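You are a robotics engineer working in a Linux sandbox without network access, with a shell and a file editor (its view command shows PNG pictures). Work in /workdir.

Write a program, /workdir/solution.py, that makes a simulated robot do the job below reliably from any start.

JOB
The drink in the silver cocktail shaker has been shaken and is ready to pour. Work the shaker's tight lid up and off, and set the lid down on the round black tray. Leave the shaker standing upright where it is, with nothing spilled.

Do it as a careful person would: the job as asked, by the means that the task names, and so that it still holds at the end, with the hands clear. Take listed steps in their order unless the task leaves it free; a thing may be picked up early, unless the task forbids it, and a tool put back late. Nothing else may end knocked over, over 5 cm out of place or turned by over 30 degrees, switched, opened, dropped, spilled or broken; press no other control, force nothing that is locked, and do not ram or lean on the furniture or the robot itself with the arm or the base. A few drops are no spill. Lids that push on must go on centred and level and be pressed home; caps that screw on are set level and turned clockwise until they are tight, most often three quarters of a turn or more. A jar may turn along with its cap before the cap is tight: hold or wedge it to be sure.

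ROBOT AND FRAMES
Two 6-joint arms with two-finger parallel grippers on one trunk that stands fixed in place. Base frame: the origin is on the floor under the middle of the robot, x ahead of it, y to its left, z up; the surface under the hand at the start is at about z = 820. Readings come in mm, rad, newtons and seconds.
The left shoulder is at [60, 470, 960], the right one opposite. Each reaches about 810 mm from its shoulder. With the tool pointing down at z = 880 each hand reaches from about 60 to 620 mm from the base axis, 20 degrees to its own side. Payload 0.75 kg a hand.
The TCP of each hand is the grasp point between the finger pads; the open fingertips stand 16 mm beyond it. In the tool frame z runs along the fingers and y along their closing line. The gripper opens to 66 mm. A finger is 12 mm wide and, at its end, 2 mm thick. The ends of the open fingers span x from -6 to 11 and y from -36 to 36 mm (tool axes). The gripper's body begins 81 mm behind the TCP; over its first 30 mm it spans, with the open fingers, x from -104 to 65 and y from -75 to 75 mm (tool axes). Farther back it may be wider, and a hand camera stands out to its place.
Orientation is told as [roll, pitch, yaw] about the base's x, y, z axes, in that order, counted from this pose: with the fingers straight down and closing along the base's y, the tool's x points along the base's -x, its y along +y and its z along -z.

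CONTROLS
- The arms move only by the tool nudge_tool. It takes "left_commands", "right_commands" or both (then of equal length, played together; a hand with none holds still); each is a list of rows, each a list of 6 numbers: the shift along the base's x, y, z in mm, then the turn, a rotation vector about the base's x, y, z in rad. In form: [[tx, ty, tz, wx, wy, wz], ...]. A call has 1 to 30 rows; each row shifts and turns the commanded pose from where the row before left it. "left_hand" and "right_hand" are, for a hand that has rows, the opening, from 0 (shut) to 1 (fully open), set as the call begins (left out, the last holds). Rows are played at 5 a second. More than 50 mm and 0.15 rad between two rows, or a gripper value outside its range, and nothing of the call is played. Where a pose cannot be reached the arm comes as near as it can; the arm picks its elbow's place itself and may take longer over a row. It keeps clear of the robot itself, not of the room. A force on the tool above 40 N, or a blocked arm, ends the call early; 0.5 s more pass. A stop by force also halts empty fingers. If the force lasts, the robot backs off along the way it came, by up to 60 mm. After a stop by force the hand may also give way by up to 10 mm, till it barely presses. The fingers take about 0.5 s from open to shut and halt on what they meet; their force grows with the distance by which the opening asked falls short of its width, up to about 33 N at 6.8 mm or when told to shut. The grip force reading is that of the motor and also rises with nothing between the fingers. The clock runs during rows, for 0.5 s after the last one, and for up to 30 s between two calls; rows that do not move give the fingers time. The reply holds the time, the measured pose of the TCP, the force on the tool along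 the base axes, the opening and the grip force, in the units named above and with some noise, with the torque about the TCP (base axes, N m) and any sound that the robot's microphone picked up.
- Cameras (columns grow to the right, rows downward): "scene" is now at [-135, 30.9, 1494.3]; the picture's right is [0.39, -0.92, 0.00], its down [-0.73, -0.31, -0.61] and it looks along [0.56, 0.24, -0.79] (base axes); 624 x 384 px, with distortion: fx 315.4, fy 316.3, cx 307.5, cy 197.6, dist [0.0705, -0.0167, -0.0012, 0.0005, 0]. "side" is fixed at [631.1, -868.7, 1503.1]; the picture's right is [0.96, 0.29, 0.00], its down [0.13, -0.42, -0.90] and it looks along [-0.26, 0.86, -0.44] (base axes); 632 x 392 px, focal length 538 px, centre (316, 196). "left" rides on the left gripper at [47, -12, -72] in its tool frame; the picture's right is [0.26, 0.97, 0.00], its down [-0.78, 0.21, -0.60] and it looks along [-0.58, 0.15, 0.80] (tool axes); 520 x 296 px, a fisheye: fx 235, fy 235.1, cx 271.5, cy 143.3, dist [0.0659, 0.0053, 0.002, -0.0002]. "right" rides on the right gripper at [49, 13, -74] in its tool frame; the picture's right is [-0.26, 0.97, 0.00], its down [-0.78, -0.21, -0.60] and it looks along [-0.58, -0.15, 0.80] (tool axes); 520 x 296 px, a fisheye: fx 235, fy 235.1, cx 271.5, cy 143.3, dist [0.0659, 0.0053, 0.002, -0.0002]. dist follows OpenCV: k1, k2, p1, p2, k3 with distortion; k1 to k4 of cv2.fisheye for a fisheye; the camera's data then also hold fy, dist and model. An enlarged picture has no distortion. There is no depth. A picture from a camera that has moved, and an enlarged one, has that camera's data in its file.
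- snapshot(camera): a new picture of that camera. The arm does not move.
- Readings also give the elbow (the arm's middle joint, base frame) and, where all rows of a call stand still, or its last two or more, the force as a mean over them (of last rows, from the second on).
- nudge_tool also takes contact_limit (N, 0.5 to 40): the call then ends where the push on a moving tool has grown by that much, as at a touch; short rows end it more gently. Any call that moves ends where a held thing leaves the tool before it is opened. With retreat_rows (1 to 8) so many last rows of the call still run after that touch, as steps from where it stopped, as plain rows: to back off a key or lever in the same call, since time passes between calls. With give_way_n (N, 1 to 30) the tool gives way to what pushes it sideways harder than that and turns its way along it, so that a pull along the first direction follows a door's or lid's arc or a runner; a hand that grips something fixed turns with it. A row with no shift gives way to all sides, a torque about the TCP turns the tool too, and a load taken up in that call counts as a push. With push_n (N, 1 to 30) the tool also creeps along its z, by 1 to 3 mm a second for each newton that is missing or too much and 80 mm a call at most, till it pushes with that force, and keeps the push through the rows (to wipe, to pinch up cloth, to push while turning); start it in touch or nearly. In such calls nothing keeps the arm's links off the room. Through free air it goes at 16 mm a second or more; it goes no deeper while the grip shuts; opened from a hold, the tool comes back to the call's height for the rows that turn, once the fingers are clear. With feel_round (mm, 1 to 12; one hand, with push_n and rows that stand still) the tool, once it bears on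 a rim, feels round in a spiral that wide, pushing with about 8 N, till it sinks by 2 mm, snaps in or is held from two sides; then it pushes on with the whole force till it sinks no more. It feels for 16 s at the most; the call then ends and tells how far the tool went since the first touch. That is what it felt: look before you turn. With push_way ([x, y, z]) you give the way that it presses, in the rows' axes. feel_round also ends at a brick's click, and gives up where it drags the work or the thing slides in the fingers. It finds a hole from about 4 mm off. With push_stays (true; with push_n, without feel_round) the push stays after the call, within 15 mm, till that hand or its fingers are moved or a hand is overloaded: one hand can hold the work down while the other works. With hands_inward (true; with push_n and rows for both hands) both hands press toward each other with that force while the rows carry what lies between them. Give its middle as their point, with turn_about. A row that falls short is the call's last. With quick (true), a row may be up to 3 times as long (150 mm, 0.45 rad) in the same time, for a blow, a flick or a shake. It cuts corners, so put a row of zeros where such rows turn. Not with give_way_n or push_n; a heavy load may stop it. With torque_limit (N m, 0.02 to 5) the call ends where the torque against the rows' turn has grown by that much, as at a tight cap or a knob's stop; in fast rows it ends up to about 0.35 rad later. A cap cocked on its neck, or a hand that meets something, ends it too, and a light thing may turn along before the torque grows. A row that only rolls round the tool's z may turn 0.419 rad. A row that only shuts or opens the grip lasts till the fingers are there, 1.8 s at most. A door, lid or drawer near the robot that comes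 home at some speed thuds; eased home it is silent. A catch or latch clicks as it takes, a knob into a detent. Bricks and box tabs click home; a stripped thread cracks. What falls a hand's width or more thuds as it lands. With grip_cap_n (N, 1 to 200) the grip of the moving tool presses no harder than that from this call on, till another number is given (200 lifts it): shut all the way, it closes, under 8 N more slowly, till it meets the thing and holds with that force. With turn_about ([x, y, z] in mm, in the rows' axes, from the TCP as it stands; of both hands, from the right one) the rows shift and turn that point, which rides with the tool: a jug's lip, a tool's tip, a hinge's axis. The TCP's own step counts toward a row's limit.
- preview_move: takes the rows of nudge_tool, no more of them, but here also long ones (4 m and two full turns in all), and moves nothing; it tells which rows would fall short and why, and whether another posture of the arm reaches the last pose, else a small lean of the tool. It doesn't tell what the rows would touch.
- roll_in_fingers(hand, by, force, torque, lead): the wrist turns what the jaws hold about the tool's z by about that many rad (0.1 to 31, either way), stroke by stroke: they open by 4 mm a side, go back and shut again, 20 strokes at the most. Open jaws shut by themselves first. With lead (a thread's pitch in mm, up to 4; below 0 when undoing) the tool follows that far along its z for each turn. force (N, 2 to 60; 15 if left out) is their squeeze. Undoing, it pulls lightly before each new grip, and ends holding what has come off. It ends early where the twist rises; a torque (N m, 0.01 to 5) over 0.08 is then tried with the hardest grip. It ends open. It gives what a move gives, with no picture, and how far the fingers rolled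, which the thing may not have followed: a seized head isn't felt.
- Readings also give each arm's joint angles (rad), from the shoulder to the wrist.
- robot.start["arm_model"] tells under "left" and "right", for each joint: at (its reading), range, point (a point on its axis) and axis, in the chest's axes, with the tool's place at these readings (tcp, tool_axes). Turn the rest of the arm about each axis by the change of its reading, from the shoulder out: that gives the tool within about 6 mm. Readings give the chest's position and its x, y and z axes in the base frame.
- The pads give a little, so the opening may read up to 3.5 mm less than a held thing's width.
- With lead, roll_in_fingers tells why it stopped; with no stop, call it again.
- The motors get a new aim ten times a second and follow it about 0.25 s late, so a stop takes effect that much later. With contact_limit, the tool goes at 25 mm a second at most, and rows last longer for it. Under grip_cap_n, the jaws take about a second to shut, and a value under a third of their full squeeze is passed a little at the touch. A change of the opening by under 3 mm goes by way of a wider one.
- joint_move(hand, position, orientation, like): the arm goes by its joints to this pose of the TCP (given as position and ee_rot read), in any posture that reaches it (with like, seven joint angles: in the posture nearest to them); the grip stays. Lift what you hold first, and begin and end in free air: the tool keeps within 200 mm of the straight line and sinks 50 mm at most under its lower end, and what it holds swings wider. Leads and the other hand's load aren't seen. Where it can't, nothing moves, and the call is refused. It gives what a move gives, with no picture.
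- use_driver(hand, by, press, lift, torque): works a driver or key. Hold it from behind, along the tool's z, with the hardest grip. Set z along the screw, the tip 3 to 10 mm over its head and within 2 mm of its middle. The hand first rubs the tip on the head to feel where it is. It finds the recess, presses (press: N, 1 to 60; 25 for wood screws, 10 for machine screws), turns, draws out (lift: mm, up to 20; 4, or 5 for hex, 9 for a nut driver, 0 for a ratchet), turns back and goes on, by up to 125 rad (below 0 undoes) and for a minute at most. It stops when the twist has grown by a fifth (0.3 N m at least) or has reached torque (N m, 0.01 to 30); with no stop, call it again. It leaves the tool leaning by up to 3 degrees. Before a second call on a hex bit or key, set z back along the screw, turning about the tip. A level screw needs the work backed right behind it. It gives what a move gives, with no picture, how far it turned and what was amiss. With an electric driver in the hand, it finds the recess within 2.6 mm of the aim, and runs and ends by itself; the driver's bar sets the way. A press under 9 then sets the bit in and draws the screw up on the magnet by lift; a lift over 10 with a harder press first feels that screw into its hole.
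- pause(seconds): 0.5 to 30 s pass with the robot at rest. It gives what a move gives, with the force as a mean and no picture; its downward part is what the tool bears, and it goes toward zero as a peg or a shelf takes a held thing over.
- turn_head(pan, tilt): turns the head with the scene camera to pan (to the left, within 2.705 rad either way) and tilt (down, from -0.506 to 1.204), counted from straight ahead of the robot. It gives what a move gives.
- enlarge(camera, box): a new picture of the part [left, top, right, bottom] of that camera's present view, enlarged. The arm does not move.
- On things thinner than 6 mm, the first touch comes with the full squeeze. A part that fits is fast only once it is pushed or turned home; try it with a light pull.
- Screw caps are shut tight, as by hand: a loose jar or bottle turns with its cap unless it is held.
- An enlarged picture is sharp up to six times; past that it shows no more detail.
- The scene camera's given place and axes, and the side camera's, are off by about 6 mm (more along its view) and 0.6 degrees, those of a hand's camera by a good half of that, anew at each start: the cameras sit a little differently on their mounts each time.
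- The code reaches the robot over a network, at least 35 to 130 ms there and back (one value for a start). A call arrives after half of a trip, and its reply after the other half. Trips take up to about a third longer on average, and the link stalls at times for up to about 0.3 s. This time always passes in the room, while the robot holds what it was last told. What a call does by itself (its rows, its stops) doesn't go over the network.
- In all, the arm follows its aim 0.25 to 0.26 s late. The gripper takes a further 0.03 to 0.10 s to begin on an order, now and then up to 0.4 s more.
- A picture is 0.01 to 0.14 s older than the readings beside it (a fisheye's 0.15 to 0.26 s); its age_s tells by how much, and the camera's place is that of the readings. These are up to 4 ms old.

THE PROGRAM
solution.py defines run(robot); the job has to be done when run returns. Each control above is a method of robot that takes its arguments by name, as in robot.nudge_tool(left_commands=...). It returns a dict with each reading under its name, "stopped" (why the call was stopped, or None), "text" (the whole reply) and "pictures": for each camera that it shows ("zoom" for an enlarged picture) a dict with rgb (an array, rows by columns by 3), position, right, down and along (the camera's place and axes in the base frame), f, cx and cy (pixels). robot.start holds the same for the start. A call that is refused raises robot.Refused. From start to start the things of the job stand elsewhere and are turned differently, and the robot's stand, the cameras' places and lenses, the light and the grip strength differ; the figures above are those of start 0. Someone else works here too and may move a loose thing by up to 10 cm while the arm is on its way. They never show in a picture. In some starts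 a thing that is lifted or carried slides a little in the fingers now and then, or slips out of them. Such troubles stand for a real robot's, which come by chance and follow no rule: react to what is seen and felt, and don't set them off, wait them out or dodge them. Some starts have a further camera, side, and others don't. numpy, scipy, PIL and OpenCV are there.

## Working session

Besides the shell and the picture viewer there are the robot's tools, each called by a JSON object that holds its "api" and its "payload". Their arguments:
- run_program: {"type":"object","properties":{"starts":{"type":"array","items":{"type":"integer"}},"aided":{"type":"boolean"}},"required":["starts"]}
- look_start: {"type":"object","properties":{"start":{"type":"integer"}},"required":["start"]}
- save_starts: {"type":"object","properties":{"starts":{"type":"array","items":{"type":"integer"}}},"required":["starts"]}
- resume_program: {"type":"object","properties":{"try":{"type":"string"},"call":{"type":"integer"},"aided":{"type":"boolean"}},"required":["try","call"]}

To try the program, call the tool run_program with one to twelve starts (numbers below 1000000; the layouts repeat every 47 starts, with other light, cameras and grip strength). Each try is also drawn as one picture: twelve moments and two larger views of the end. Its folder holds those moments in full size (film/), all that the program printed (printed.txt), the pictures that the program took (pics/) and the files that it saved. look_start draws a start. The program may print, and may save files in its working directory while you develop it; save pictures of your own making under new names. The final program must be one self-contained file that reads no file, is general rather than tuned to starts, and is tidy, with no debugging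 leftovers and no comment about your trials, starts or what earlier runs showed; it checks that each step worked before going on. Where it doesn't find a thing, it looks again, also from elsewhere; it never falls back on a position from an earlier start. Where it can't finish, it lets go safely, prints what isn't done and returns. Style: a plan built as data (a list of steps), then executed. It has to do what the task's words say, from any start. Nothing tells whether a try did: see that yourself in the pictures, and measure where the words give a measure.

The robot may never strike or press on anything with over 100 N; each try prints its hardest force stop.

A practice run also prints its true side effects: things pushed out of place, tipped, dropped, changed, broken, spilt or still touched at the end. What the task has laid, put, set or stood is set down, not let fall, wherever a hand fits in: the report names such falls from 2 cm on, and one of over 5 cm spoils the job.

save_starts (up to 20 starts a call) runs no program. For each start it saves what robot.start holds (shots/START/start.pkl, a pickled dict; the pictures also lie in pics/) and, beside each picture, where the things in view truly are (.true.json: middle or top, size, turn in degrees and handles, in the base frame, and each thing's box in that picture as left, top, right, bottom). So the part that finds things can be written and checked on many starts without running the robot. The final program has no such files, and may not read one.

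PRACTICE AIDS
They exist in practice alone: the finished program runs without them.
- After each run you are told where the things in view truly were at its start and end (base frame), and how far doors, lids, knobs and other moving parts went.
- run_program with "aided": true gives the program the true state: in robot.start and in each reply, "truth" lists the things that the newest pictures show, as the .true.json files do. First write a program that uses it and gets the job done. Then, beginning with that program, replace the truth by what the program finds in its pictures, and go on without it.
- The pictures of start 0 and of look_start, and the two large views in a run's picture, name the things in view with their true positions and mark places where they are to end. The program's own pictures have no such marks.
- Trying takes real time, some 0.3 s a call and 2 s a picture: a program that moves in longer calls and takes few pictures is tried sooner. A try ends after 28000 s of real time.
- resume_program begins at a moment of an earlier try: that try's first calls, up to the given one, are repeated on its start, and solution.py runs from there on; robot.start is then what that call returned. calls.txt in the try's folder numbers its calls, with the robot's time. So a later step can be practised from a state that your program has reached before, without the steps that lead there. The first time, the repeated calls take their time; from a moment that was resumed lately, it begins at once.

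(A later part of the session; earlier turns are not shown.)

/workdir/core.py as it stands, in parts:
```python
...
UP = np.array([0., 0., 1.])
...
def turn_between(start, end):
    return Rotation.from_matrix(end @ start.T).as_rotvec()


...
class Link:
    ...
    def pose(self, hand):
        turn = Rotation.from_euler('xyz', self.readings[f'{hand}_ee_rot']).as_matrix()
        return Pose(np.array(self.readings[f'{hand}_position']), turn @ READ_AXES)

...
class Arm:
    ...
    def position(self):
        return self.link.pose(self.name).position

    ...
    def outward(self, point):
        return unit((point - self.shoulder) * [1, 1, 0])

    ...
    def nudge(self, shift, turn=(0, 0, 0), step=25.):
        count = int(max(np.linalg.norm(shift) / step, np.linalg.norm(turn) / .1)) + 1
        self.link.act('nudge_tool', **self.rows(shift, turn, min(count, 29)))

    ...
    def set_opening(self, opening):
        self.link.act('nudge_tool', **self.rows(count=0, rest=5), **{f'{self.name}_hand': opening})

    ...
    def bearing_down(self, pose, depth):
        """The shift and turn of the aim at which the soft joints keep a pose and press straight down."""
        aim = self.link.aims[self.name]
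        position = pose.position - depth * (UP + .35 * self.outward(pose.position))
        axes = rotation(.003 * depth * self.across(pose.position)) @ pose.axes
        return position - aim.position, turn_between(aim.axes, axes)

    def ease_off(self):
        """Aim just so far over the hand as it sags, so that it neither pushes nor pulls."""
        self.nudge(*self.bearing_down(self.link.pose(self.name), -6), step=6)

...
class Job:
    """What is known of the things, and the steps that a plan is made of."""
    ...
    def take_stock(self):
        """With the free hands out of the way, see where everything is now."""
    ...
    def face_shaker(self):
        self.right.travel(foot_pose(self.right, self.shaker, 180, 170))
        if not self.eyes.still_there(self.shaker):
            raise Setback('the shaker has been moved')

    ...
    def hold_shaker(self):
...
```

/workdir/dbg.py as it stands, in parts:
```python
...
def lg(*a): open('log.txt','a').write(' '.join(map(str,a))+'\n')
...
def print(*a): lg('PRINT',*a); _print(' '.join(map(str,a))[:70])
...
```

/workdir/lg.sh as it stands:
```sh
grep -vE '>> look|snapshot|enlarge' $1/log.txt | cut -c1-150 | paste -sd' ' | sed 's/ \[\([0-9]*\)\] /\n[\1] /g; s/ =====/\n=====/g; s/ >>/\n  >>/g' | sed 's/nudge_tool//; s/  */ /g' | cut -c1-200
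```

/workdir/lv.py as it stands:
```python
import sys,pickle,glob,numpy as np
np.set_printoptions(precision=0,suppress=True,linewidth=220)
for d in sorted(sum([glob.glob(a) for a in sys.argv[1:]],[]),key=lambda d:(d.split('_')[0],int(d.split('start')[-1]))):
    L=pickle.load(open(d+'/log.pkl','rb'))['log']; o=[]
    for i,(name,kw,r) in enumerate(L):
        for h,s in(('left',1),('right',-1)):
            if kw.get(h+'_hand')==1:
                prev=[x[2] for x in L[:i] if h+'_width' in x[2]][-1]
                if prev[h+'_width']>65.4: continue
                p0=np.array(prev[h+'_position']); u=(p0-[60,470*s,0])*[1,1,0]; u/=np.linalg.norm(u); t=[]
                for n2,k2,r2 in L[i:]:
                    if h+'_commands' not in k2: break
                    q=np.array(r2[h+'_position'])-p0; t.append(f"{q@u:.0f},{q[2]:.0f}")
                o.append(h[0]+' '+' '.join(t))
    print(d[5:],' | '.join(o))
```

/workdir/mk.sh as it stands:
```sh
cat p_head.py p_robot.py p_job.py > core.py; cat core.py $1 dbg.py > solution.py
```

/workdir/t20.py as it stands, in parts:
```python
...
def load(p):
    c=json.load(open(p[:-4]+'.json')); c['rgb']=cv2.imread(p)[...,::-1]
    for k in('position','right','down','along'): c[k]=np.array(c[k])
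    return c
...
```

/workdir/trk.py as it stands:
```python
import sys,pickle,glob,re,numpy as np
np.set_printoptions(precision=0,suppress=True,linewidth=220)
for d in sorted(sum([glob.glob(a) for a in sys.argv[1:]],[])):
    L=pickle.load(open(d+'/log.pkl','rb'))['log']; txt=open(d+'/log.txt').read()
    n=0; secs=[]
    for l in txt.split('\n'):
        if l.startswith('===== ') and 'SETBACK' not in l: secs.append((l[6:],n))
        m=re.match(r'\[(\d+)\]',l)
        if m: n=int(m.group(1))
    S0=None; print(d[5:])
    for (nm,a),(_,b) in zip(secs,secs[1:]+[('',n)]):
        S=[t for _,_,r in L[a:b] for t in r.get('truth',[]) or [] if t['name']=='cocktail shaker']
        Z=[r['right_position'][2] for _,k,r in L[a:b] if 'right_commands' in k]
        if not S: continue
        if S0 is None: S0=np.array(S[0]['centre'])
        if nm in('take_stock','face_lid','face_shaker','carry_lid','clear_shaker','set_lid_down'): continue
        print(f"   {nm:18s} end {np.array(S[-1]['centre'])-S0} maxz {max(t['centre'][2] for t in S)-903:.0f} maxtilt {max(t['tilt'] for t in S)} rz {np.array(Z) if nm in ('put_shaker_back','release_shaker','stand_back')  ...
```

```bash
cd /workdir; sh lg.sh runs/034_start9 | head -120
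```

```text
===== stand_back
===== take_stock
[1] joint_move t=2.2 l c[ 390. 470. 1160.] p[ 392.9 469.2 1152.5] F[ 9.1 -2.4 8. ] w66.1 g0.1 q[ 0. 57. -0.] T shaker[512.0, -126.0, 903.0] y106.0 t0 er lid[512.0, -126.0, 1005.0] y106.0 t0
[2] joint_move t=4.0 r c[ 390. -470. 1160.] p[ 392.7 -469.1 1152.6] F[9.3 1.8 8.1] w66.1 g0.1 q[ 0. 57. -0.]
[3] turn_head t=5.0
 >> search 20 [ 0. 0. 100.] [([535, 280], 0.48), ([490, 280], 0.15), ([555, 730], 0.11)]
 >> search 80 [ 0. 0. 100.] [([510, -125], 0.27), ([555, -130], 0.12), ([370, 315], 0.11)]
 >> search 80 [ 0. 0. 100.] [([525, -125], 0.23), ([365, 485], 0.12), ([210, -190], 0.11)]
 >> fit 0.252 [ 517.9 -123.7 894. ] d [ 7.9 1.3 -6. ] tilt [ 0.4 -0.5]
 >> fit 0.272 [ 516.4 -123.8 996.7] d [-0.9 -0.8 1.6] tilt [ 1.2 -0.8]
 >> fit 0.149 [ 519.8 -124.3 967.8] d [ 2.4 -1.2 -11.3] tilt [ 0.1 -0.8]
===== face_lid
 >> grip 22.5 1 0 cost 1.05 lid [ 515.9 -123.5 971.7] [ 2. -1. 100.]
[8] joint_move t=13.3 l c[ 260.8 208.1 1160. ] p[ 259.9 211.2 1154.1] F[-2.5 6.6 -6.5] w66.1 g0.0 q[ 0. 57. 0.]
[9] joint_move t=14.9 l c[ 392.3 36.8 1054.4] p[ 388.6 39.4 1045.6] F[-8.1 11.4 -1.4] w66.1 g0.0 q[ 0. 19. 1.]
===== face_shaker
[10] joint_move t=17.0 r c[ 381.9 -225.8 994.1] p[ 382.3 -227.2 992.8] F[ 0.5 -0.1 7.6] w66.1 g0.2 q[ 2. -13. -2.]
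 >> fit 0.253 [ 518.8 -123.7 893.4] d [ 1.5 -0.6 -0.7] tilt [ 0.4 -0.6]
===== hold_shaker
[12] joint_move t=19.9 r c[ 405.8 -207.7 894.1] p[ 403.5 -209.8 890.5] F[-3.5 -3.9 5.8] w66.1 g0.2 q[ -0. -36. 0.]
[13] pause t=20.9
 >> fit 0.201 [ 493. -101.3 906.2] d [-24.3 21.7 12.1] tilt [-3.6 3.7]
[15] t=25.0 r c[ 22.4 48.4 -16.3] p[ 423.9 -162.4 871.1] F[-5.9 -6.3 6.4] w66.1 g0.0 q[ 0. -38. -6.]
 >> fit 0.183 [ 496.3 -100.6 907.1] d [3.2 0.7 1. ] tilt [-3.1 3.7]
[17] t=27.9 r c[32.6 23.6 -9.8] p[ 456.3 -138.9 861.8] F[-9.7 -6.9 3.9] w66.1 g0.0 q[ -1. -35. -5.]
 >> fit 0.232 [ 498.7 -103. 905.5] d [ 2.4 -2.4 -1.7] tilt [-3. 3.9]
 >> fit 0.205 [ 520.3 -123.7 892.2] d [ 2.9 -0.6 -1.9] tilt [ 0.3 -0.6]
[20] t=32.8 r c[12.6 5.8 -6. ] p[ 469.8 -132. 856.5] F[-8.4 -7.8 5. ] w66.1 g0.0 q[ 0. -33. -5.]
[21] t=34.2 r c[ 8.4 6.6 -0.8] p[ 477.3 -124.6 855. ] F[-9.5 -6.2 3.6] w66.1 g0.0 q[ -0. -32. -5.]
[22] t=35.2 r c[ 0.8 -0.9 0. ] p[ 478.4 -125.8 853.9] F[-9.1 -8. 3.7] w66.1 g0.0 q[ 0. -31. -6.]
[23] t=36.5 r c[9. 8. 1.8] p[ 488. -118.8 856. ] F[-10.4 -8.2 4.7] w66.1 g0.0 q[ 0. -30. -6.]
[24] t=37.5 r c[-0.7 0.9 0. ] p[ 488.3 -118.7 856.1] F[-8.3 -7.1 5.3] w66.1 g0.0 q[ 0. -30. -6.]
[25] t=38.5 r c[-0.8 0.9 0. ] p[ 488.5 -118.3 856.1] F[-5.4 -5. 6.4] w66.1 g0.0 q[ 0. -30. -5.]
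[26] t=39.5 r c[-0.7 0.8 0. ] p[ 488.8 -118. 856. ] F[-5.7 -6.8 4.1] w66.1 g0.0 q[ 0. -30. -5.]
[27] t=40.7 r c[ 5.6 5.9 -0.3] p[ 494.9 -111.9 856.9] F[ -8.9 -10.3 6. ] w66.1 g0.0 q[ 1. -29. -6.] T shaker[513.0, -124.0, 903.0] y108.0 t0 er lid[513.0, -123.0, 1005.0] y108.0 t0
[28] t=42.5 r c[0. 0. 0.] p[ 495.1 -110.8 856.7] F[-5.6 -4.4 6.8] w64.1 g33.1 q[ -0. -29. -6.] T shaker[513.0, -122.0, 903.0] y109.0 t0 er lid[513.0, -122.0, 1005.0] y109.0 t0
===== grip_lid
[29] joint_move t=43.5 l c[ 428.5 -10. 1044.7] p[ 425.2 -8.3 1035.4] F[-11.1 12.5 -4.8] w66.1 g0.2 q[-0. 21. 1.] T shaker[513.0, -122.0, 903.0] y109.0 t0 er lid[513.0, -121.0, 1005.0] y109.0 t0
[30] t=45.1 l c[0. 0. 0.] p[ 426.2 -9.5 1035.6] F[-10.7 11.9 -3.3] w66.1 g0.0 q[-0. 21. 1.]
 >> fit 0.269 [ 528. -102.4 971.1] d [ 11.5 21.5 -25.5] tilt [ 4.5 -1.9]
 >> grip 27.5 1 0 cost 3.79 lid [ 526. -101.5 946.2] [ 8. -3. 100.]
[32] t=48.8 l c[ 48.8 -29.2 -25.7] p[ 475.1 -38.9 1008.7] F[-13.1 15.1 -2.2] w66.1 g0.2 q[ 0. 21. 2.] T shaker[513.0, -121.0, 903.0] y109.0 t0 er lid[513.0, -121.0, 1005.0] y109.0 t0
 >> fit 0.233 [ 530.2 -107. 979.4] d [ 2.2 -4.7 8.3] tilt [ 4.2 -1.4]
[34] t=51.2 l c[ 24.3 -30.3 1.2] p[ 499.1 -68.8 1007.9] F[-12.8 16.5 -1.2] w66.1 g0.1 q[-0. 22. 3.]
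 >> fit 0.211 [ 529.8 -108.3 980.4] d [-0.4 -1.3 1. ] tilt [ 4.9 -2.2]
[36] t=54.2 l c[ 14.9 -19.2 -0. ] p[ 514.3 -88.8 1008.4] F[-18.8 19.5 -3.4] w66.1 g0.1 q[-0. 22. 3.]
 >> fit 0.221 [ 529.4 -110. 981.7] d [-0.4 -1.7 1.3] tilt [ 7.1 -1.2]
[38] t=57.2 l c[ 14.2 -17.2 -1. ] p[ 528.2 -106. 1006.2] F[-19.3 24.3 -3.8] w66.1 g0.0 q[ 1. 25. 4.]
[39] t=59.0 l c[0. 0. 0.] p[ 530.7 -104.6 1006.6] F[-8.1 10.8 0.6] w32.2 g33.1 q[-1. 25. 5.] T shaker[514.0, -120.0, 903.0] y109.0 t1 er lid[516.0, -119.0, 1005.0] y109.0 t1
 >> fit 0.187 [ 530.7 -107.7 984.1] d [1.3 2.3 2.4] tilt [ 9.1 -2.7]
===== work_lid_off
[41] t=61.7 r c[ -2.1 -4.3 -15.6] p[ 495.7 -109.9 856.6] F[-4.9 -3.7 11. ] w63.8 g33.7 q[ 0. -29. -6.] T shaker[514.0, -120.0, 903.0] y109.0 t1 er lid[515.0, -120.0, 1005.0] y109.0 t1
[42] t=62.9 l c[-0.8 0.9 6. ] p[ 529.6 -105.1 1006.3] F[-1.8 2.6 -0.4] w32.3 g33.1 q[ 0. 25. 5.] r c[-0.5 -0.4 -2. ] p[ 496.2 -109.9 855.9] F[-7.8 -6.9 11.3] w63.8 g32.5 q[ 1. -28. -6.] T shaker[514.0
[43] t=64.0 l c[-0.8 0.9 6. ] p[ 529.2 -104.7 1006.4] F[-10.6 11.4 -5. ] w32.3 g33.1 q[ 0. 26. 5.] r c[-0.5 -0.4 -2. ] p[ 496.1 -109.8 855.9] F[-3.6 -1.9 13.8] w63.7 g32.3 q[ 0. -28. -6.] T shaker[514
[44] t=65.2 l c[-0.8 0.9 6. ] p[ 528.7 -104.2 1006.2] F[-2.8 2. -5. ] w32.3 g32.5 q[ 0. 27. 5.] r c[-0.5 -0.4 -2. ] p[ 496.1 -109.7 855.9] F[ 2.3 1.9 12.7] w63.7 g32.3 q[ 0. -28. -6.] T shaker[513.0, 
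[45] t=66.4 l c[-0.8 0.9 6. ] p[ 528. -103.8 1006.2] F[ 7.5 -9.2 -4.1] w32.1 g32.3 q[ 0. 27. 5.] r c[-0.5 -0.4 -2. ] p[ 496. -109.7 855.9] F[-3.5 -4. 11.8] w63.7 g32.2 q[ 0. -28. -6.] T shaker[513.0, 
[46] t=67.6 l c[-0.8 0.9 6. ] p[ 527.8 -102.9 1006.6] F[ 2.3 -4.6 -7. ] w32.1 g32.3 q[ 0. 28. 5.] r c[-0.5 -0.4 -2. ] p[ 496. -109.5 855.9] F[-0.1 -2. 15.6] w63.7 g32.0 q[ 0. -28. -6.] T shaker[513.0,
[47] t=68.8 l c[-0.8 0.9 6. ] p[ 527.1 -102.2 1006.9] F[ 2. -2.3 -9.6] w32.1 g32.7 q[ 0. 29. 5.] r c[-0.5 -0.4 -2. ] p[ 495.9 -109.2 856.1] F[-0.1 0. 15.2] w63.5 g31.4 q[ 0. -28. -6.] T shaker[513.0, 
[48] t=70.1 STOP=stopped in row 3 (left hand): the force on the tool passed its limit at 40 N (the readings are from after the stop); the c l c[-0.8 0.9 6. ] p[ 527.4 -101.6 1006.9] F[-8.6 10.7 -2.5] 
[49] t=71.3 l c[-0.8 0.9 6. ] p[ 527. -101.3 1006.9] F[-3.8 6.2 -4.1] w32.1 g32.1 q[-0. 26. 5.] r c[ -3.6 -3.6 -12.4] p[ 495.7 -109. 856.4] F[3.9 2.6 4.9] w63.5 g31.5 q[ 0. -28. -6.]
[50] t=72.5 l c[-0.8 0.9 6. ] p[ 523.5 -99.1 1008.3] F[-22.2 26.4 -11.6] w32.1 g32.0 q[-0. 33. 5.] r c[-0.5 -0.4 -2. ] p[ 493.9 -107.2 856.3] F[-0.5 2.1 5. ] w63.5 g31.6 q[ 0. -29. -7.] T shaker[511.0
[51] t=73.7 HEARD pop l c[-0.8 0.9 6. ] p[ 524.2 -99.5 1013.7] F[-8.2 8.9 -7.3] w32.0 g31.5 q[-0. 34. 4.] r c[-0.5 -0.4 -2. ] p[ 493.8 -107.7 855.8] F[1.4 2.3 6.4] w63.5 g31.5 q[ 0. -28. -6.] T shaker
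[52] t=74.9 l c[-0.8 0.9 6. ] p[ 525.1 -100.4 1011. ] F[ 23.3 -28.5 2.7] w32.0 g31.9 q[ 0. 29. 4.] r c[-0.5 -0.4 -2. ] p[ 493.9 -107.8 855.6] F[1.3 3.5 5.6] w63.5 g31.7 q[ -1. -28. -5.] T shaker[511.0
[53] t=76.0 l c[-0.8 0.9 6. ] p[ 524.7 -99.5 1011.3] F[ 18.3 -22.2 -4. ] w32.0 g32.5 q[ 0. 29. 4.] r c[-0.5 -0.4 -2. ] p[ 493.9 -107.8 855.8] F[0.6 1.9 5.5] w63.5 g31.9 q[ 0. -28. -6.] T shaker[511.0,
[54] t=77.2 l c[-0.8 0.9 6. ] p[ 522.5 -97.4 1021.7] F[-3.8 4.1 -8.1] w32.0 g31.4 q[ 0. 36. 4.] r c[-0.3 -0.2 -1. ] p[ 493.8 -108.2 855.2] F[1.7 2. 8.1] w63.5 g31.3 q[ 1. -28. -6.] T shaker[511.0, -11
[55] t=78.4 l c[ 8.2 -7.2 29.9] p[ 527.5 -103.2 1058.2] F[ 3.4 -5.1 2.5] w32.0 g32.0 q[ 0. 48. 4.] T shaker[511.0, -119.0, 903.0] y110.0 t0 er lid[517.0, -120.0, 1091.0] y112.0 t7 # left hand out of r
[56] t=80.2 r c[ 5.6 7.8 26.2] p[ 493.8 -108.3 855.6] F[ 3.8 1. -2. ] w63.5 g31.2 q[ 0. -28. -6.] T shaker[511.0, -120.0, 903.0] y110.0 t0 er lid[513.0, -114.0, 1039.0] y112.0 t2 T shaker[511.0, -120.
 >> fit 0.2 [ 531.1 -111.5 1019.7] d [ 3.1 -5.1 -1.7] tilt [11.2 -6.2]
===== clear_shaker
[58] t=84.2 l c[ 3.6 245.9 0. ] p[ 531.5 144.3 1048.3] F[ 1.1 -2.2 -7. ] w31.9 g32.0 q[ 3. 17. -7.] T shaker[511.0, -119.0, 903.0] y110.0 t0 er lid[511.0, 143.0, 1006.0] y126.0 t6
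[59] t=86.0 HEARD thud l c[0. 0. 0.] p[ 533.3 143.6 1056. ] F[ 2.3 -2.3 -5.3] w65.9 g0.0 q[ 4. 17. -7.] T shaker[511.0, -119.0, 903.0] y110.0 t0 er lid[527.0, 170.0, 852.0] y-177.0 t0
[60] pause t=87.6 T shaker[511.0, -119.0, 903.0] y111.0 t0 er lid[527.0, 170.0, 852.0] y-177.0 t0
===== SETBACK in clear_shaker practice drop at 246 PRINT Could not clear the shaker: practice drop at 246
===== stand_back
[61] t=88.8 l c[ 0.4 -0.2 -9.8] p[ 533.3 143.6 1055.4] F[13. -7.8 2.8] w65.9 g0.1 q[ 4. 16. -8.]
[62] t=90.3 l c[0. 0. 0.] p[ 533.2 143.8 1055.4] F[11.3 -6.5 1.8] w65.9 g0.1 q[ 4. 16. -8.]
[63] t=91.4 l c[ 1.6 -1. 4.4] p[ 535.2 143.5 1058.2] F[12.6 -8.4 0.7] w65.9 g0.0 q[ 3. 14. -7.]
[64] t=93.4 l c[-19.9 14.9 24.8] p[ 516.6 157.3 1083.5] F[ 13.3 -10.3 0.8] w65.9 g0.0 q[ 3. 16. -7.]
[65] t=95.0 l c[-55.7 41.7 42.7] p[ 463.7 198.5 1132.8] F[12.8 -7. 2.1] w65.9 g0.0 q[ 2. 23. -6.]
===== take_stock
[66] joint_move t=96.4 l c[ 390. 470. 1160.] p[ 394.3 468.8 1153.5] F[11.7 -1.8 6.9] w65.9 g0.1 q[ 0. 56. -0.]
 >> search 20 [ 0. 0. 100.] [([535, 280], 0.48), ([490, 280], 0.15), ([545, 735], 0.11)]
 >> fit 0.145 [ 525.8 -120.2 997.9] d [8.4 2.8 2.9] tilt [0.7 2. ]
 >> fit 0.387 [ 521.6 -117.1 976.5] d [ 4.2 6. -2.6] tilt [-0.3 0.1]
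===== release_shaker
[69] t=100.9 r c[-0.3 0.6 0.3] p[ 493.5 -107.6 855.5] F[-0.9 -0.5 -2. ] w63.5 g31.2 q[ 0. -28. -6.]
[70] t=102.5 r c[0. 0. 0.] p[ 493.7 -107.4 856. ] F[-0.8 -1.3 -1.3] w66.1 g0.0 q[ 0. -28. -6.]
[71] t=103.5 r c[1.8 1.6 6.5] p[ 494.9 -106.6 858.6] F[-2.8 -3.6 -1.1] w66.1 g0.0 q[ 0. -29. -6.]
[72] t=105.5 r c[-18.5 -16.8 22.2] p[ 476.9 -120.5 876.2] F[ 9.2 8.6 -13.1] w66.1 g0.1 q[ 0. -28. -6.] T shaker[506.0, -123.0, 903.0] y112.0 t0 er lid[527.0, 170.0, 852.0] y-177.0 t0
[73] t=107.1 r c[-51.8 -47. 35.6] p[ 425.3 -167.9 916.1] F[10.2 8.6 -7.9] w66.1 g0.0 q[ 0. -29. -6.] T shaker[472.0, -156.0, 875.0] y128.0 t100 er lid[527.0, 170.0, 852.0] y-177.0 t0
===== stand_back
===== take_stock
[74] joint_move t=109.5 r c[ 314.3 -259.7 1160. ] p[ 317.4 -257.8 1146.7] F[ 1. 2.9 -7.2] w66.1 g0.0 q[-1. 56. 1.] T shaker[505.0, -198.0, 856.0] y146.0 t86
[75] joint_move t=111.1 r c[ 390. -470. 1160.] p[ 390.2 -468.8 1151.9] F[-4.2 2. -9. ] w66.1 g0.1 q[ 0. 57. -0.]
 >> search 20 [ 0. 0. 100.] [([535, 280], 0.48), ([490, 275], 0.14), ([550, 730], 0.11)]
 >> search 80 [ 0. 0. 100.] [([395, 135], 0.12), ([370, 315], 0.11), ([435, 565], 0.11)]
 >> search 80 [ 0. 0. 100.] [([355, 475], 0.13), ([380, 130], 0.13), ([435, 565], 0.11)]
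 >> fit 0.071 [360.7 480.4 901.7] d [5.7 5.4 1.7] tilt [-0.4 0.1]
 >> fit 0.065 [383. 133.2 897.9] d [ 3. 3.2 -2.1] tilt [0.1 0.1]
 >> fit 0.069 [393.8 132.9 897.2] d [-1.2 -2.1 -2.8] tilt [-0.1 0.3]
 >> fit 0.055 [368.9 314.8 902.5] d [-1.1 -0.2 2.5] tilt [ 0.4 -0.1]
 >> fit 0.096 [433.5 566.4 902.3] d [-1.5 1.4 2.3] tilt [-0.1 -0.1]
 >> fit 0.092 [433.9 567. 901.6] d [-1.1 2. 1.6] tilt [0.1 0.1]
[84] turn_head t=125.0
 >> search 80 [ 0. 0. 100.] [([395, 125], 0.1), ([440, 565], 0.09), ([480, -210], 0.09)]
 >> search 80 [ 0. 0. 100.] [([440, 565], 0.11), ([345, 485], 0.1), ([690, 550], 0.1)]
 >> fit 0.095 [436.1 561.1 903.9] d [-3.9 -3.9 3.9] tilt [-0.4 0.4]
 >> fit 0.062 [346.8 484.5 898.7] d [ 1.8 -0.5 -1.3] tilt [-0. 0.2]
 >> fit 0.057 [691.1 547.3 903.6] d [ 1.1 -2.7 3.6] tilt [-0.3 -0. ]
 >> fit 0.046 [396.1 123.5 900. ] d [ 1.1 -1.5 0. ] tilt [-0. 0.3]
 >> fit 0.104 [436.9 561.7 903.1] d [-3.1 -3.3 3.1] tilt [-0.4 0.4]
 >> fit 0.052 [ 476.1 -212.6 901.1] d [-3.9 -2.6 1.1] tilt [-0. 0.]
[92] turn_head t=135.6
 >> search 80 [ 0. 0. 100.] [([385, 140], 0.13), ([365, 325], 0.11), ([425, 660], 0.09)]
 >> search 80 [ 0. 0. 100.] [([375, 140], 0.15), ([685, 540], 0.14), ([355, 485], 0.11)]
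 >> fit 0.081 [378.2 141.3 896.7] d [ 3.2 1.3 -3.3] tilt [0.1 0.5]
 >> fit 0.076 [681.9 551.6 901.5] d [-3.1 11.6 1.5] tilt [-0.9 0.1]
 >> fit 0.06 [384.7 142. 900.6] d [-0.3 2. 0.6] tilt [ 0.2 -0.1]
 >> fit 0.071 [358.5 490.1 899.7] d [ 3.5 5.1 -0.3] tilt [-0.3 0.4]
 >> fit 0.064 [364.4 323.4 901.1] d [-0.6 -1.6 1.1] tilt [-0. 0.4]
```

```bash
cd /workdir; python lv.py 'runs/034_*' 'runs/033_*' 'runs/032_*'; cat stiff.py; cat ctl.py | head -60; cat kin.py | head -60
```

```text
032_start8 l -0,-0 1,1 -21,27 -87,84 | r -0,-5 1,-5 -26,-8 -94,29
032_start31 l 0,-0 1,2 -16,14 -84,72 | l -1,-1 0,0 -23,22 -90,75 | r -0,-0 1,1 -26,-6 -94,36 | r 0,-0 1,-2 -26,-8 -93,32
032_start125 l 1,-0 3,2 -14,14 -80,69 | l 0,1 4,8 -14,32 -83,88 | r 1,2 3,8 -21,18 -88,58 | r -0,-0 0,-3 -27,-11 -95,31
032_start172 l 1,0 2,2 -16,14 -82,70 | l -1,-0 1,2 -22,22 -90,76 | r -0,-0 1,2 -27,-7 -93,34 | r -0,-1 0,-2 -26,-9 -95,33
033_start0 l -1,-0 | r -0,-0 1,3 -25,12 -92,51
033_start5 l -0,-2 | r -0,-0 1,2 -23,15 -95,56
034_start1 l -1,-0 | r -0,-0 1,3 -26,11 -93,55 | l -0,-1 -0,-1 -23,15 -91,45
034_start2 l 0,1 | r -0,-0 2,2 -25,3 -94,45 | l -0,-1 1,-0 -19,23 -76,100
034_start3 l -0,0 | r 0,1 1,3 -24,9 -93,48 | l -0,0 3,3 -14,33 -75,104 | l 0,1 2,1 -15,32 -74,105 | l 0,0 2,2 -22,17 -84,82
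034_start6 l 0,0 | r -1,-3 1,0 -26,4 -94,46
034_start9 l 2,8 | r 0,0 2,3 -21,21 -91,61
034_start11 l -0,1 | r 0,0 2,3 -25,7 -91,47 | l 0,0 0,0 -21,21 -89,57
034_start16 l -0,-0 | r -0,-0 2,3 -26,6 -93,47 | l -0,-0 1,1 -22,26 -90,73
034_start19 l -0,0 | r 0,0 1,2 -25,10 -92,52
import sys,pickle,glob,re,numpy as np
from core import *
np.set_printoptions(precision=2,suppress=True,linewidth=220)
class Lk: aims={}; pose=lambda s,n:None
X=[];Y=[]
for hand in ('right','left'):
  arm=Arm(Lk(),hand); X=[];Y=[]
  for d in glob.glob('runs/022_*'):
    L=pickle.load(open(d+'/log.pkl','rb'))['log']; aim=None
    for name,kw,r in L:
        if name=='joint_move' and kw['hand']==hand: aim=Pose(np.array(kw['position']),Rotation.from_euler('xyz',kw['orientation']).as_matrix()@READ_AXES)
        elif hand+'_commands' in kw and aim is not None:
            for row in kw[hand+'_commands']: aim=Pose(aim.position+row[:3],rotation(row[3:])@aim.axes)
        else: continue
        if r['stopped']: aim=None; continue
        now=Pose(np.array(r[hand+'_position']),Rotation.from_euler('xyz',r[hand+'_ee_rot']).as_matrix()@READ_AXES)
        if name!='nudge_tool' or arm.posture(now)[1]<15: continue
        dq=np.array(arm.posture(aim)[0])-arm.posture(now)[0]
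        q=r[hand+'_joint angles']; y=arm.across(now.position)
        F=np.array(r[hand+'_force']); M=np.array(r[hand+'_moment'])
        pts=[arm.shoulder,np.array(r[hand+'_elbow']),now.position-200*now.axes[:,2]]
        tau=[-(np.cross((now.position-p)/1000,F)+M)@y for p in pts]+[-(np.cross((now.position-arm.shoulder)/1000,F)+M)[2]]
        X.append([dq[1],dq[3],dq[5],-arm.side*dq[0]]); Y.append(tau)
  X,Y=np.array(X),np.array(Y)
  for j,n in enumerate(['shoulder','elbow','wrist','yaw']):
    A=np.c_[X[:,j],np.ones(len(X))]; k=np.linalg.lstsq(A,Y[:,j],rcond=None)[0]
    print(hand,n,k,'res',np.std(A@k-Y[:,j]).round(2),'tau pct',np.percentile(Y[:,j],[2,10,25,50,75,90,98]))
W=[BODY,DOME,KNOB]
def lg(*a): open('log.txt','a').write(' '.join(map(str,a))+'\n')
def see(b,h,foot,Rs,spread,box):
    c=b.note(b.robot.enlarge(camera=h,box=box),'z'+h[0])['pictures']['zoom']
    p,R=pose(b.r,h); w=b.r[h+'_width']
    if h not in b.mount: b.mount[h],s=mount_error(c,p,R,w); lg('mount',h,b.mount[h],s)
    c=dict(c,position=c['position']-R@b.mount[h])
    f,Rs,s=fit(c,foot,Rs,spread,W,RINGS,80 if h=='right' else 175,finger_mask(c,p,R,w))
    b.n=getattr(b,'n',0)+1; cv2.imwrite(f'fit{b.n:02d}.png',show(c,f,Rs,W,RINGS,1,f'{h} {s:.2f}'))
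    g=f+Rs[:,2]*(30 if h=='right' else 203)
    lg('>> see',h,round(s,3),'pt',g,'tilt',np.degrees(Rs[:2,2]),'in tool',(g-p)@R,'tcp h',round((p-f)@Rs[:,2],1),'axis in tool',np.degrees(np.arcsin(Rs[:,2]@R)))
    return f,Rs
def reach(b,h,p,R,n=6,tol=(1.5,.7,1.5),step=25,**kw):
    for i in range(n):
        P,Rm=pose(b.r,h); w=rv(R@Rm.T)
        if (abs((p-P)@R)<tol).all() and np.linalg.norm(w)<.025: break
        if i and np.linalg.norm(w)<.02: w=w*0
        b.go('reach',step=step,**{h:(b.cmd[h][0]+p-P,Rot.from_rotvec(w).as_matrix()@b.cmd[h][1])},**kw)
    lg('>> reach',h,i,(pose(b.r,h)[0]-p)@R)
def grasp_pose(h,f,Rs,pitch,height,back):
    g=f+Rs[:,2]*height
    yaw=np.arctan2(*(g[:2]-SH[h])[::-1]); T=tool(yaw,pitch)
    return g-back*(Rs@np.array([np.cos(yaw),np.sin(yaw),0])),Rs@T
import numpy as np, pickle
from scipy.spatial.transform import Rotation as Rot
from scipy.optimize import least_squares
M=pickle.load(open('/workdir/shots/0/start.pkl','rb'))['arm_model']
def fk(h,q,M=M):
    m=M[h]; R=np.eye(3); t=np.zeros(3); pts=[]
    for i in range(7):
        a=np.array(m['axis'][i]); p=np.array(m['point'][i])
        pts.append(R@p+t+[0,0,960])
        if np.linalg.norm(a)<.5: continue
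        Ri=Rot.from_rotvec(a/np.linalg.norm(a)*(q[i]-m['at'][i])).as_matrix()
        t=R@(p-Ri@p)+t; R=R@Ri
    return R@np.array(m['tcp'])+t+[0,0,960], R@np.array(m['tool_axes']).T, pts
def tool(yaw,pitch):
    z=np.array([np.cos(yaw)*np.cos(pitch),np.sin(yaw)*np.cos(pitch),-np.sin(pitch)])
    y=np.array([-np.sin(yaw),np.cos(yaw),0])
    return np.c_[np.cross(y,z),y,z]
def ik(h,p,R,q0=None):
    lo,hi=np.array(M[h]['range']).T; idx=[0,1,3,4,5,6]
    q=np.array(q0 if q0 is not None else [0.9,0,0,1.5,0,0.3,0.],float)
    def f(x):
        q[idx]=x; P,Rr,_=fk(h,q)
        return np.r_[P-p,200*Rot.from_matrix(Rr@R.T).as_rotvec()]
    r=least_squares(f,q[idx],bounds=(lo[idx],hi[idx])); f(r.x)
    return q.copy(),np.linalg.norm(r.fun)
if __name__=='__main__':
    np.set_printoptions(precision=2,suppress=True)
    for s in [(331,-48),(358,-3),(589,47),(512,-126),(420,189),(409,-111),(356,82)]:
        for h,sy,z,ps in [('left',470,1023,(20,30,45)),('right',-470,855,(10,20,30))]:
            yaw=np.arctan2(s[1]-sy,s[0]-60)
            for pit in ps:
                q,e=ik(h,np.r_[s,z],tool(yaw,np.radians(pit)))
                print(s,h,pit,round(np.degrees(yaw)),q,round(e,1),fk(h,q)[2][5])
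```

```bash
cd /workdir; cat > x7.py <<'EOF'


def back_out(self, lift, slope, gain, turn_gain):
    self.ease_off()
    self.set_opening(1)
    start = self.link.pose(self.name)
    back, across = -self.outward(start.position), self.across(start.position)
    for count in range(20):
        gone, aside, risen = (self.position - start.position) @ np.c_[back, across, UP]
        if gone > 40:
            break
        self.nudge(5 * back - aside * across * .5 + (lift + gain * (slope * max(gone - 20, 0) - risen)) * UP,
                   turn_gain * turn_between(self.axes, start.axes), step=4)
    self.nudge(-60 * self.axes @ self.WAY + 35 * UP)
    self.close_by = False


def run(robot):
    job = Job(robot)
    job.take_stock()
    for v in [(0, .3, 1, 0), (0, .3, 1, 1), (1, .3, 1.3, .5)]:
        job.face_shaker(); job.hold_shaker()
        r = job.right; foot = job.link.pose('right')
        r.nudge(*r.bearing_down(foot, 22), step=5); r.ease_off()
        lg('===== release_shaker')
        back_out(r, *v); job.holds_shaker = False
        job.take_stock()
EOF
sh mk.sh x7.py
python - <<'EOF'
import json,glob,numpy as np
o=[]
for f in glob.glob('/workdir/shots/*/*scene*.true.json')+glob.glob('/workdir/shots/*/pics/*scene*.true.json'):
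    t=json.load(open(f)); t=t if isinstance(t,list) else t.get('things',t)
    s=int(f.split('shots/')[1].split('/')[0])
    for x in t:
        if x['name']=='cocktail shaker': o.append((round(np.hypot(x['centre'][0]-60,x['centre'][1]+470)),s))
print(sorted(set(o)))
EOF
```

```text
[(501, 26), (502, 18), (553, 5), (554, 0), (559, 7), (562, 13), (568, 9), (569, 29), (585, 3), (586, 15), (593, 10), (599, 4), (604, 11), (607, 16), (619, 14), (621, 21), (624, 24), (626, 2), (634, 23), (655, 25), (656, 22), (667, 1), (678, 27), (681, 6), (700, 19), (709, 17), (713, 20), (740, 12), (751, 28), (753, 8)]
```

{"api": "run_program", "payload": {"starts": [26,9,2,19,8], "aided": true}}

```text
start 26: the program ran to its end; ended at 183 s after 127 calls; force stops 0; side effects: none; picture: runs/035_start26/film.png
truly, at the start (base frame, mm): cocktail shaker middle [409.0, -111.0, 903.0], turned -39.0 degrees; round tray middle [552.0, 302.0, 832.0], turned -176.0 degrees; shaker lid middle [409.0, -111.0, 1005.0], turned -39.0 degrees; shot glass middle [635.0, 73.0, 850.0], turned -90.0 degrees
truly, at the end (base frame, mm): cocktail shaker middle [412.0, -109.0, 903.0], turned -38.0 degrees; round tray middle [552.0, 302.0, 832.0], turned -176.0 degrees; sugar glass middle [430.0, 613.0, 855.0], turned -90.0 degrees; shaker lid middle [412.0, -109.0, 1005.0], turned -38.0 degrees; bar spoon middle [605.0, -490.0, 824.0], turned -88.0 degrees; teaspoon middle [575.0, 613.0, 827.0], turned -10.0 degrees; muddler middle [665.0, -470.0, 834.0], turned -93.0 degrees; cocktail glass middle [720.0, 613.0, 890.0], turned -90.0 degrees
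truly, parts that move: right glass cupboard door turns from 0 (shut) to 108 (open) degrees: 0 at the start, 0 to 0 on the way, 0 at the end

start 9: the program ran to its end; ended at 174 s after 120 calls; force stops 0; side effects: none; picture: runs/035_start9/film.png
truly, at the start (base frame, mm): cocktail shaker middle [512.0, -126.0, 903.0], turned 106.0 degrees; round tray middle [532.0, 278.0, 832.0], turned 176.0 degrees; shaker lid middle [512.0, -126.0, 1005.0], turned 106.0 degrees; shot glass middle [635.0, 23.0, 850.0], turned -90.0 degrees; shot glass middle [635.0, -57.0, 850.0], turned -90.0 degrees
truly, at the end (base frame, mm): cocktail shaker middle [512.0, -116.0, 903.0], turned 114.0 degrees; round tray middle [532.0, 278.0, 832.0], turned 176.0 degrees; sugar glass middle [430.0, 563.0, 855.0], turned -90.0 degrees; bar spoon middle [605.0, -540.0, 824.0], turned -88.0 degrees; shaker lid middle [512.0, -116.0, 1005.0], turned 114.0 degrees; teaspoon middle [575.0, 563.0, 827.0], turned -10.0 degrees; muddler middle [665.0, -520.0, 834.0], turned -93.0 degrees; ice bucket handle middle [546.0, 821.0, 987.0], turned to 93.0 degrees (shut 93.0, open -93.0); cocktail glass middle [720.0, 563.0, 890.0], turned -90.0 degrees; cocktail cherry middle [629.0, -252.0, 833.0], turned 60.0 degrees
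truly, parts that move: ice bucket handle turns from 93 (shut) to -93 (open) degrees: 93 at the start, 93 to 93 on the way, 93 at the end; right glass cupboard door turns from 0 (shut) to 108 (open) degrees: 0 at the start, 0 to 0 on the way, 0 at the end

start 2: the program ran to its end; ended at 174 s after 120 calls; force stops 0; side effects: none; picture: runs/035_start2/film.png
truly, at the start (base frame, mm): cocktail shaker middle [356.0, 82.0, 903.0], turned -140.0 degrees; round tray middle [602.0, 366.0, 832.0], turned 96.0 degrees; shaker lid middle [356.0, 82.0, 1005.0], turned -140.0 degrees; shot glass middle [585.0, 136.0, 850.0], turned -90.0 degrees; shot glass middle [585.0, 56.0, 850.0], turned -90.0 degrees; cocktail cherry middle [579.0, -134.0, 833.0], turned -40.0 degrees; cocktail cherry middle [611.0, -100.0, 833.0], turned -90.0 degrees; cocktail cherry middle [579.0, -202.0, 833.0], turned 60.0 degrees; garnish dish middle [595.0, -170.0, 835.0], turned -88.0 degrees; cocktail cherry middle [611.0, -168.0, 833.0], turned 10.0 degrees
truly, at the end (base frame, mm): cocktail shaker middle [374.0, 88.0, 903.0], turned -158.0 degrees; round tray middle [602.0, 366.0, 832.0], turned 96.0 degrees; bar spoon middle [555.0, -490.0, 824.0], turned -88.0 degrees; sugar glass middle [380.0, 676.0, 855.0], turned -90.0 degrees; muddler middle [615.0, -470.0, 834.0], turned -93.0 degrees; shaker lid middle [374.0, 88.0, 1005.0], turned -158.0 degrees; teaspoon middle [525.0, 676.0, 827.0], turned -10.0 degrees; cocktail glass middle [670.0, 676.0, 890.0], turned -90.0 degrees; jigger middle [580.0, -735.0, 864.0], turned -90.0 degrees; ice bucket handle middle [496.0, 871.0, 987.0], turned to 93.0 degrees (shut 93.0, open -93.0); cocktail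 cherry middle [611.0, -236.0, 833.0], turned 110.0 degrees
truly, parts that move: ice bucket handle turns from 93 (shut) to -93 (open) degrees: 93 at the start, 93 to 93 on the way, 93 at the end; right glass cupboard door turns from 0 (shut) to 108 (open) degrees: 0 at the start, 0 to 0 on the way, 0 at the end

start 19: the program ran to its end; ended at 180 s after 124 calls; force stops 0; side effects: none; picture: runs/035_start19/film.png
truly, at the start (base frame, mm): cocktail shaker middle [502.0, 73.0, 903.0], turned -180.0 degrees; round tray middle [430.0, 351.0, 832.0], turned -179.0 degrees; shaker lid middle [502.0, 73.0, 1005.0], turned -180.0 degrees; shot glass middle [609.0, 110.0, 850.0], turned -90.0 degrees; cocktail cherry middle [579.0, -134.0, 833.0], turned -40.0 degrees; shot glass middle [609.0, 30.0, 850.0], turned -90.0 degrees; cocktail cherry middle [579.0, -202.0, 833.0], turned 60.0 degrees; cocktail cherry middle [611.0, -100.0, 833.0], turned -90.0 degrees; garnish dish middle [595.0, -170.0, 835.0], turned -88.0 degrees; cocktail cherry middle [611.0, -168.0, 833.0], turned 10.0 degrees
truly, at the end (base frame, mm): cocktail shaker middle [517.0, 71.0, 903.0], turned 171.0 degrees; round tray middle [430.0, 351.0, 832.0], turned -179.0 degrees; sugar glass middle [404.0, 650.0, 855.0], turned -90.0 degrees; bar spoon middle [555.0, -490.0, 824.0], turned -88.0 degrees; muddler middle [615.0, -470.0, 834.0], turned -93.0 degrees; teaspoon middle [549.0, 650.0, 827.0], turned -10.0 degrees; cocktail glass middle [694.0, 650.0, 890.0], turned -90.0 degrees; jigger middle [580.0, -735.0, 864.0], turned -90.0 degrees; shaker lid middle [517.0, 71.0, 1005.0], turned 171.0 degrees; ice bucket handle middle [496.0, 871.0,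 987.0], turned to 93.0 degrees (shut 93.0, open -93.0)
truly, parts that move: ice bucket handle turns from 93 (shut) to -93 (open) degrees: 93 at the start, 93 to 93 on the way, 93 at the end

start 8: the program ran to its end; ended at 197 s after 133 calls; force stops 0; side effects: none; picture: runs/035_start8/film.png
truly, at the start (base frame, mm): cocktail shaker middle [430.0, 186.0, 903.0], turned 147.0 degrees; round tray middle [529.0, 463.0, 832.0], turned -177.0 degrees; shaker lid middle [430.0, 186.0, 1005.0], turned 147.0 degrees
truly, at the end (base frame, mm): cocktail shaker middle [418.0, 206.0, 903.0], turned 168.0 degrees; round tray middle [529.0, 463.0, 832.0], turned -177.0 degrees; shaker lid middle [418.0, 206.0, 1005.0], turned 168.0 degrees; bar spoon middle [605.0, -440.0, 824.0], turned -88.0 degrees; sugar glass middle [430.0, 727.0, 855.0], turned -90.0 degrees; muddler middle [665.0, -420.0, 834.0], turned -93.0 degrees; jigger middle [630.0, -685.0, 864.0], turned -90.0 degrees
```

```bash
cd /workdir; python lv.py 'runs/035_*' | sed 's/ | /\n      /g'; python trk.py 'runs/035_*' | cut -c1-90
```

```text
035_start2 r -0,-0 -5,-6 -11,-12 -17,-5 -23,1 -27,-0 -33,2 -37,4 -42,6 -100,47
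      r 0,-0 -4,-4 -9,-9 -17,-10 -22,-1 -27,-1 -32,2 -37,4 -41,6 -99,47
      r 0,0 -5,-6 -12,-10 -17,-1 -22,2 -28,2 -33,4 -37,6 -42,6 -100,46
035_start8 r -0,-3 -4,-10 -11,-12 -18,-13 -24,-10 -28,-2 -32,0 -38,2 -43,2 -100,45
      r -0,-4 -4,-9 -10,-10 -17,-11 -23,-10 -29,-10 -34,-1 -38,1 -43,1 -100,43
      r -1,-5 -4,-6 -9,-6 -16,-7 -21,-8 -27,-8 -34,-9 -39,-2 -44,3 -102,43
035_start9 r 0,-0 -5,-5 -10,-7 -17,-6 -21,1 -27,-2 -32,2 -36,4 -42,5 -99,47
      r 0,1 -5,-4 -12,-11 -17,0 -22,0 -27,2 -32,5 -35,5 -41,5 -100,46
      r 0,0 -5,-5 -11,-8 -17,4 -21,2 -27,0 -31,4 -37,6 -41,7 -99,47
035_start19 r 0,0 -4,-6 -9,-6 -16,-7 -23,-8 -27,2 -33,2 -37,4 -42,6 -100,49
      r 0,0 -6,-9 -11,-9 -19,-9 -23,-2 -28,2 -33,2 -38,5 -42,6 -100,50
      r 0,0 -4,-8 -12,-12 -17,1 -23,-0 -28,3 -32,3 -38,5 -42,7 -100,52
035_start26 r -0,-0 -5,-2 -10,-6 -16,-5 -22,-0 -26,-1 -32,3 -36,3 -41,5 -98,47
      r -0,-0 -4,-2 -9,-4 -17,-6 -22,-2 -26,1 -31,1 -36,4 -41,5 -100,46
      r -0,-1 -5,-4 -12,-7 -16,4 -20,2 -24,2 -30,-1 -35,-1 -40,8 -98,49
035_start19
   hold_shaker        end [ 3. -1.  0.] maxz 0 maxtilt 0 rz 
   release_shaker     end [ 3. -1.  0.] maxz 0 maxtilt 0 rz [847. 847. 842. 841. 840. 839.
   hold_shaker        end [ 9. -2.  0.] maxz 0 maxtilt 1 rz 
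   release_shaker     end [ 9. -2.  0.] maxz 0 maxtilt 0 rz [846. 846. 838. 838. 837. 844.
   hold_shaker        end [15. -2.  0.] maxz 0 maxtilt 1 rz 
   release_shaker     end [15. -2.  0.] maxz 0 maxtilt 0 rz [847. 847. 839. 835. 847. 846.
035_start2
   hold_shaker        end [6. 2. 0.] maxz 0 maxtilt 0 rz 
   release_shaker     end [6. 2. 0.] maxz 0 maxtilt 0 rz [857. 857. 851. 845. 852. 858. 85
   hold_shaker        end [11.  4.  0.] maxz 0 maxtilt 0 rz 
   release_shaker     end [11.  4.  0.] maxz 0 maxtilt 0 rz [854. 854. 850. 845. 844. 853.
   hold_shaker        end [18.  6.  0.] maxz 0 maxtilt 0 rz 
   release_shaker     end [18.  6.  0.] maxz 0 maxtilt 0 rz [856. 856. 850. 846. 855. 858.
035_start26
   hold_shaker        end [1. 2. 0.] maxz 0 maxtilt 0 rz 
   release_shaker     end [1. 2. 0.] maxz 0 maxtilt 0 rz [843. 843. 841. 837. 838. 843. 84
   hold_shaker        end [2. 2. 0.] maxz 0 maxtilt 0 rz 
   release_shaker     end [2. 2. 0.] maxz 0 maxtilt 0 rz [842. 842. 840. 838. 837. 840. 84
   hold_shaker        end [3. 2. 0.] maxz 0 maxtilt 0 rz 
   release_shaker     end [3. 2. 0.] maxz 0 maxtilt 0 rz [843. 842. 839. 836. 847. 845. 84
035_start8
   hold_shaker        end [-5.  6.  0.] maxz 0 maxtilt 0 rz 
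   release_shaker     end [-5.  6.  0.] maxz 0 maxtilt 0 rz [853. 850. 843. 842. 840. 843.
   hold_shaker        end [-9. 12.  0.] maxz 0 maxtilt 0 rz 
   release_shaker     end [-9. 12.  0.] maxz 0 maxtilt 0 rz [853. 849. 844. 843. 842. 843.
   hold_shaker        end [-12.  20.   0.] maxz 0 maxtilt 0 rz 
   release_shaker     end [-12.  20.   0.] maxz 0 maxtilt 0 rz [853. 848. 848. 847. 846. 8
035_start9
   hold_shaker        end [0. 1. 0.] maxz 0 maxtilt 0 rz 
   release_shaker     end [0. 1. 0.] maxz 0 maxtilt 0 rz [856. 855. 851. 849. 850. 857. 85
   hold_shaker        end [1. 6. 0.] maxz 0 maxtilt 1 rz 
   release_shaker     end [1. 5. 0.] maxz 0 maxtilt 1 rz [857. 858. 853. 846. 857. 857. 85
   hold_shaker        end [ 0. 10.  0.] maxz 0 maxtilt 1 rz 
   release_shaker     end [ 0. 10.  0.] maxz 0 maxtilt 0 rz [856. 856. 850. 848. 859. 858.
```

```bash
cd /workdir; cat > x7.py <<'EOF'


def back_out(self, lift, gain, turn_gain, step):
    self.ease_off()
    self.set_opening(1)
    start = self.link.pose(self.name)
    lever = start.position - self.shoulder
    swing = -4 / np.linalg.norm(lever) * self.across(start.position)
    for _ in range(12):
        if self.position[2] > start.position[2] + 1:
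            break
        self.nudge(np.cross(swing, lever), swing)
    way = -self.outward(start.position)
    for count in range(20):
        gone = self.position - start.position
        if gone @ way > 35:
            break
        self.nudge(step * way + gain * (gone @ way * way - gone) + lift * UP,
                   turn_gain * turn_between(self.axes, start.axes), step=4)
    self.nudge(65 * way + 40 * UP)
    self.close_by = False


def run(robot):
    job = Job(robot)
    job.take_stock()
    for v in [(0, 1, 0, 5), (1, .7, 0, 5), (1, .7, .7, 7)]:
        job.face_shaker(); job.hold_shaker()
        r = job.right; foot = job.link.pose('right')
        r.nudge(*r.bearing_down(foot, 22), step=5); r.ease_off()
        lg('===== release_shaker')
        back_out(r, *v); job.holds_shaker = False
        job.take_stock()
EOF
sh mk.sh x7.py
```

```text
(no output)
```

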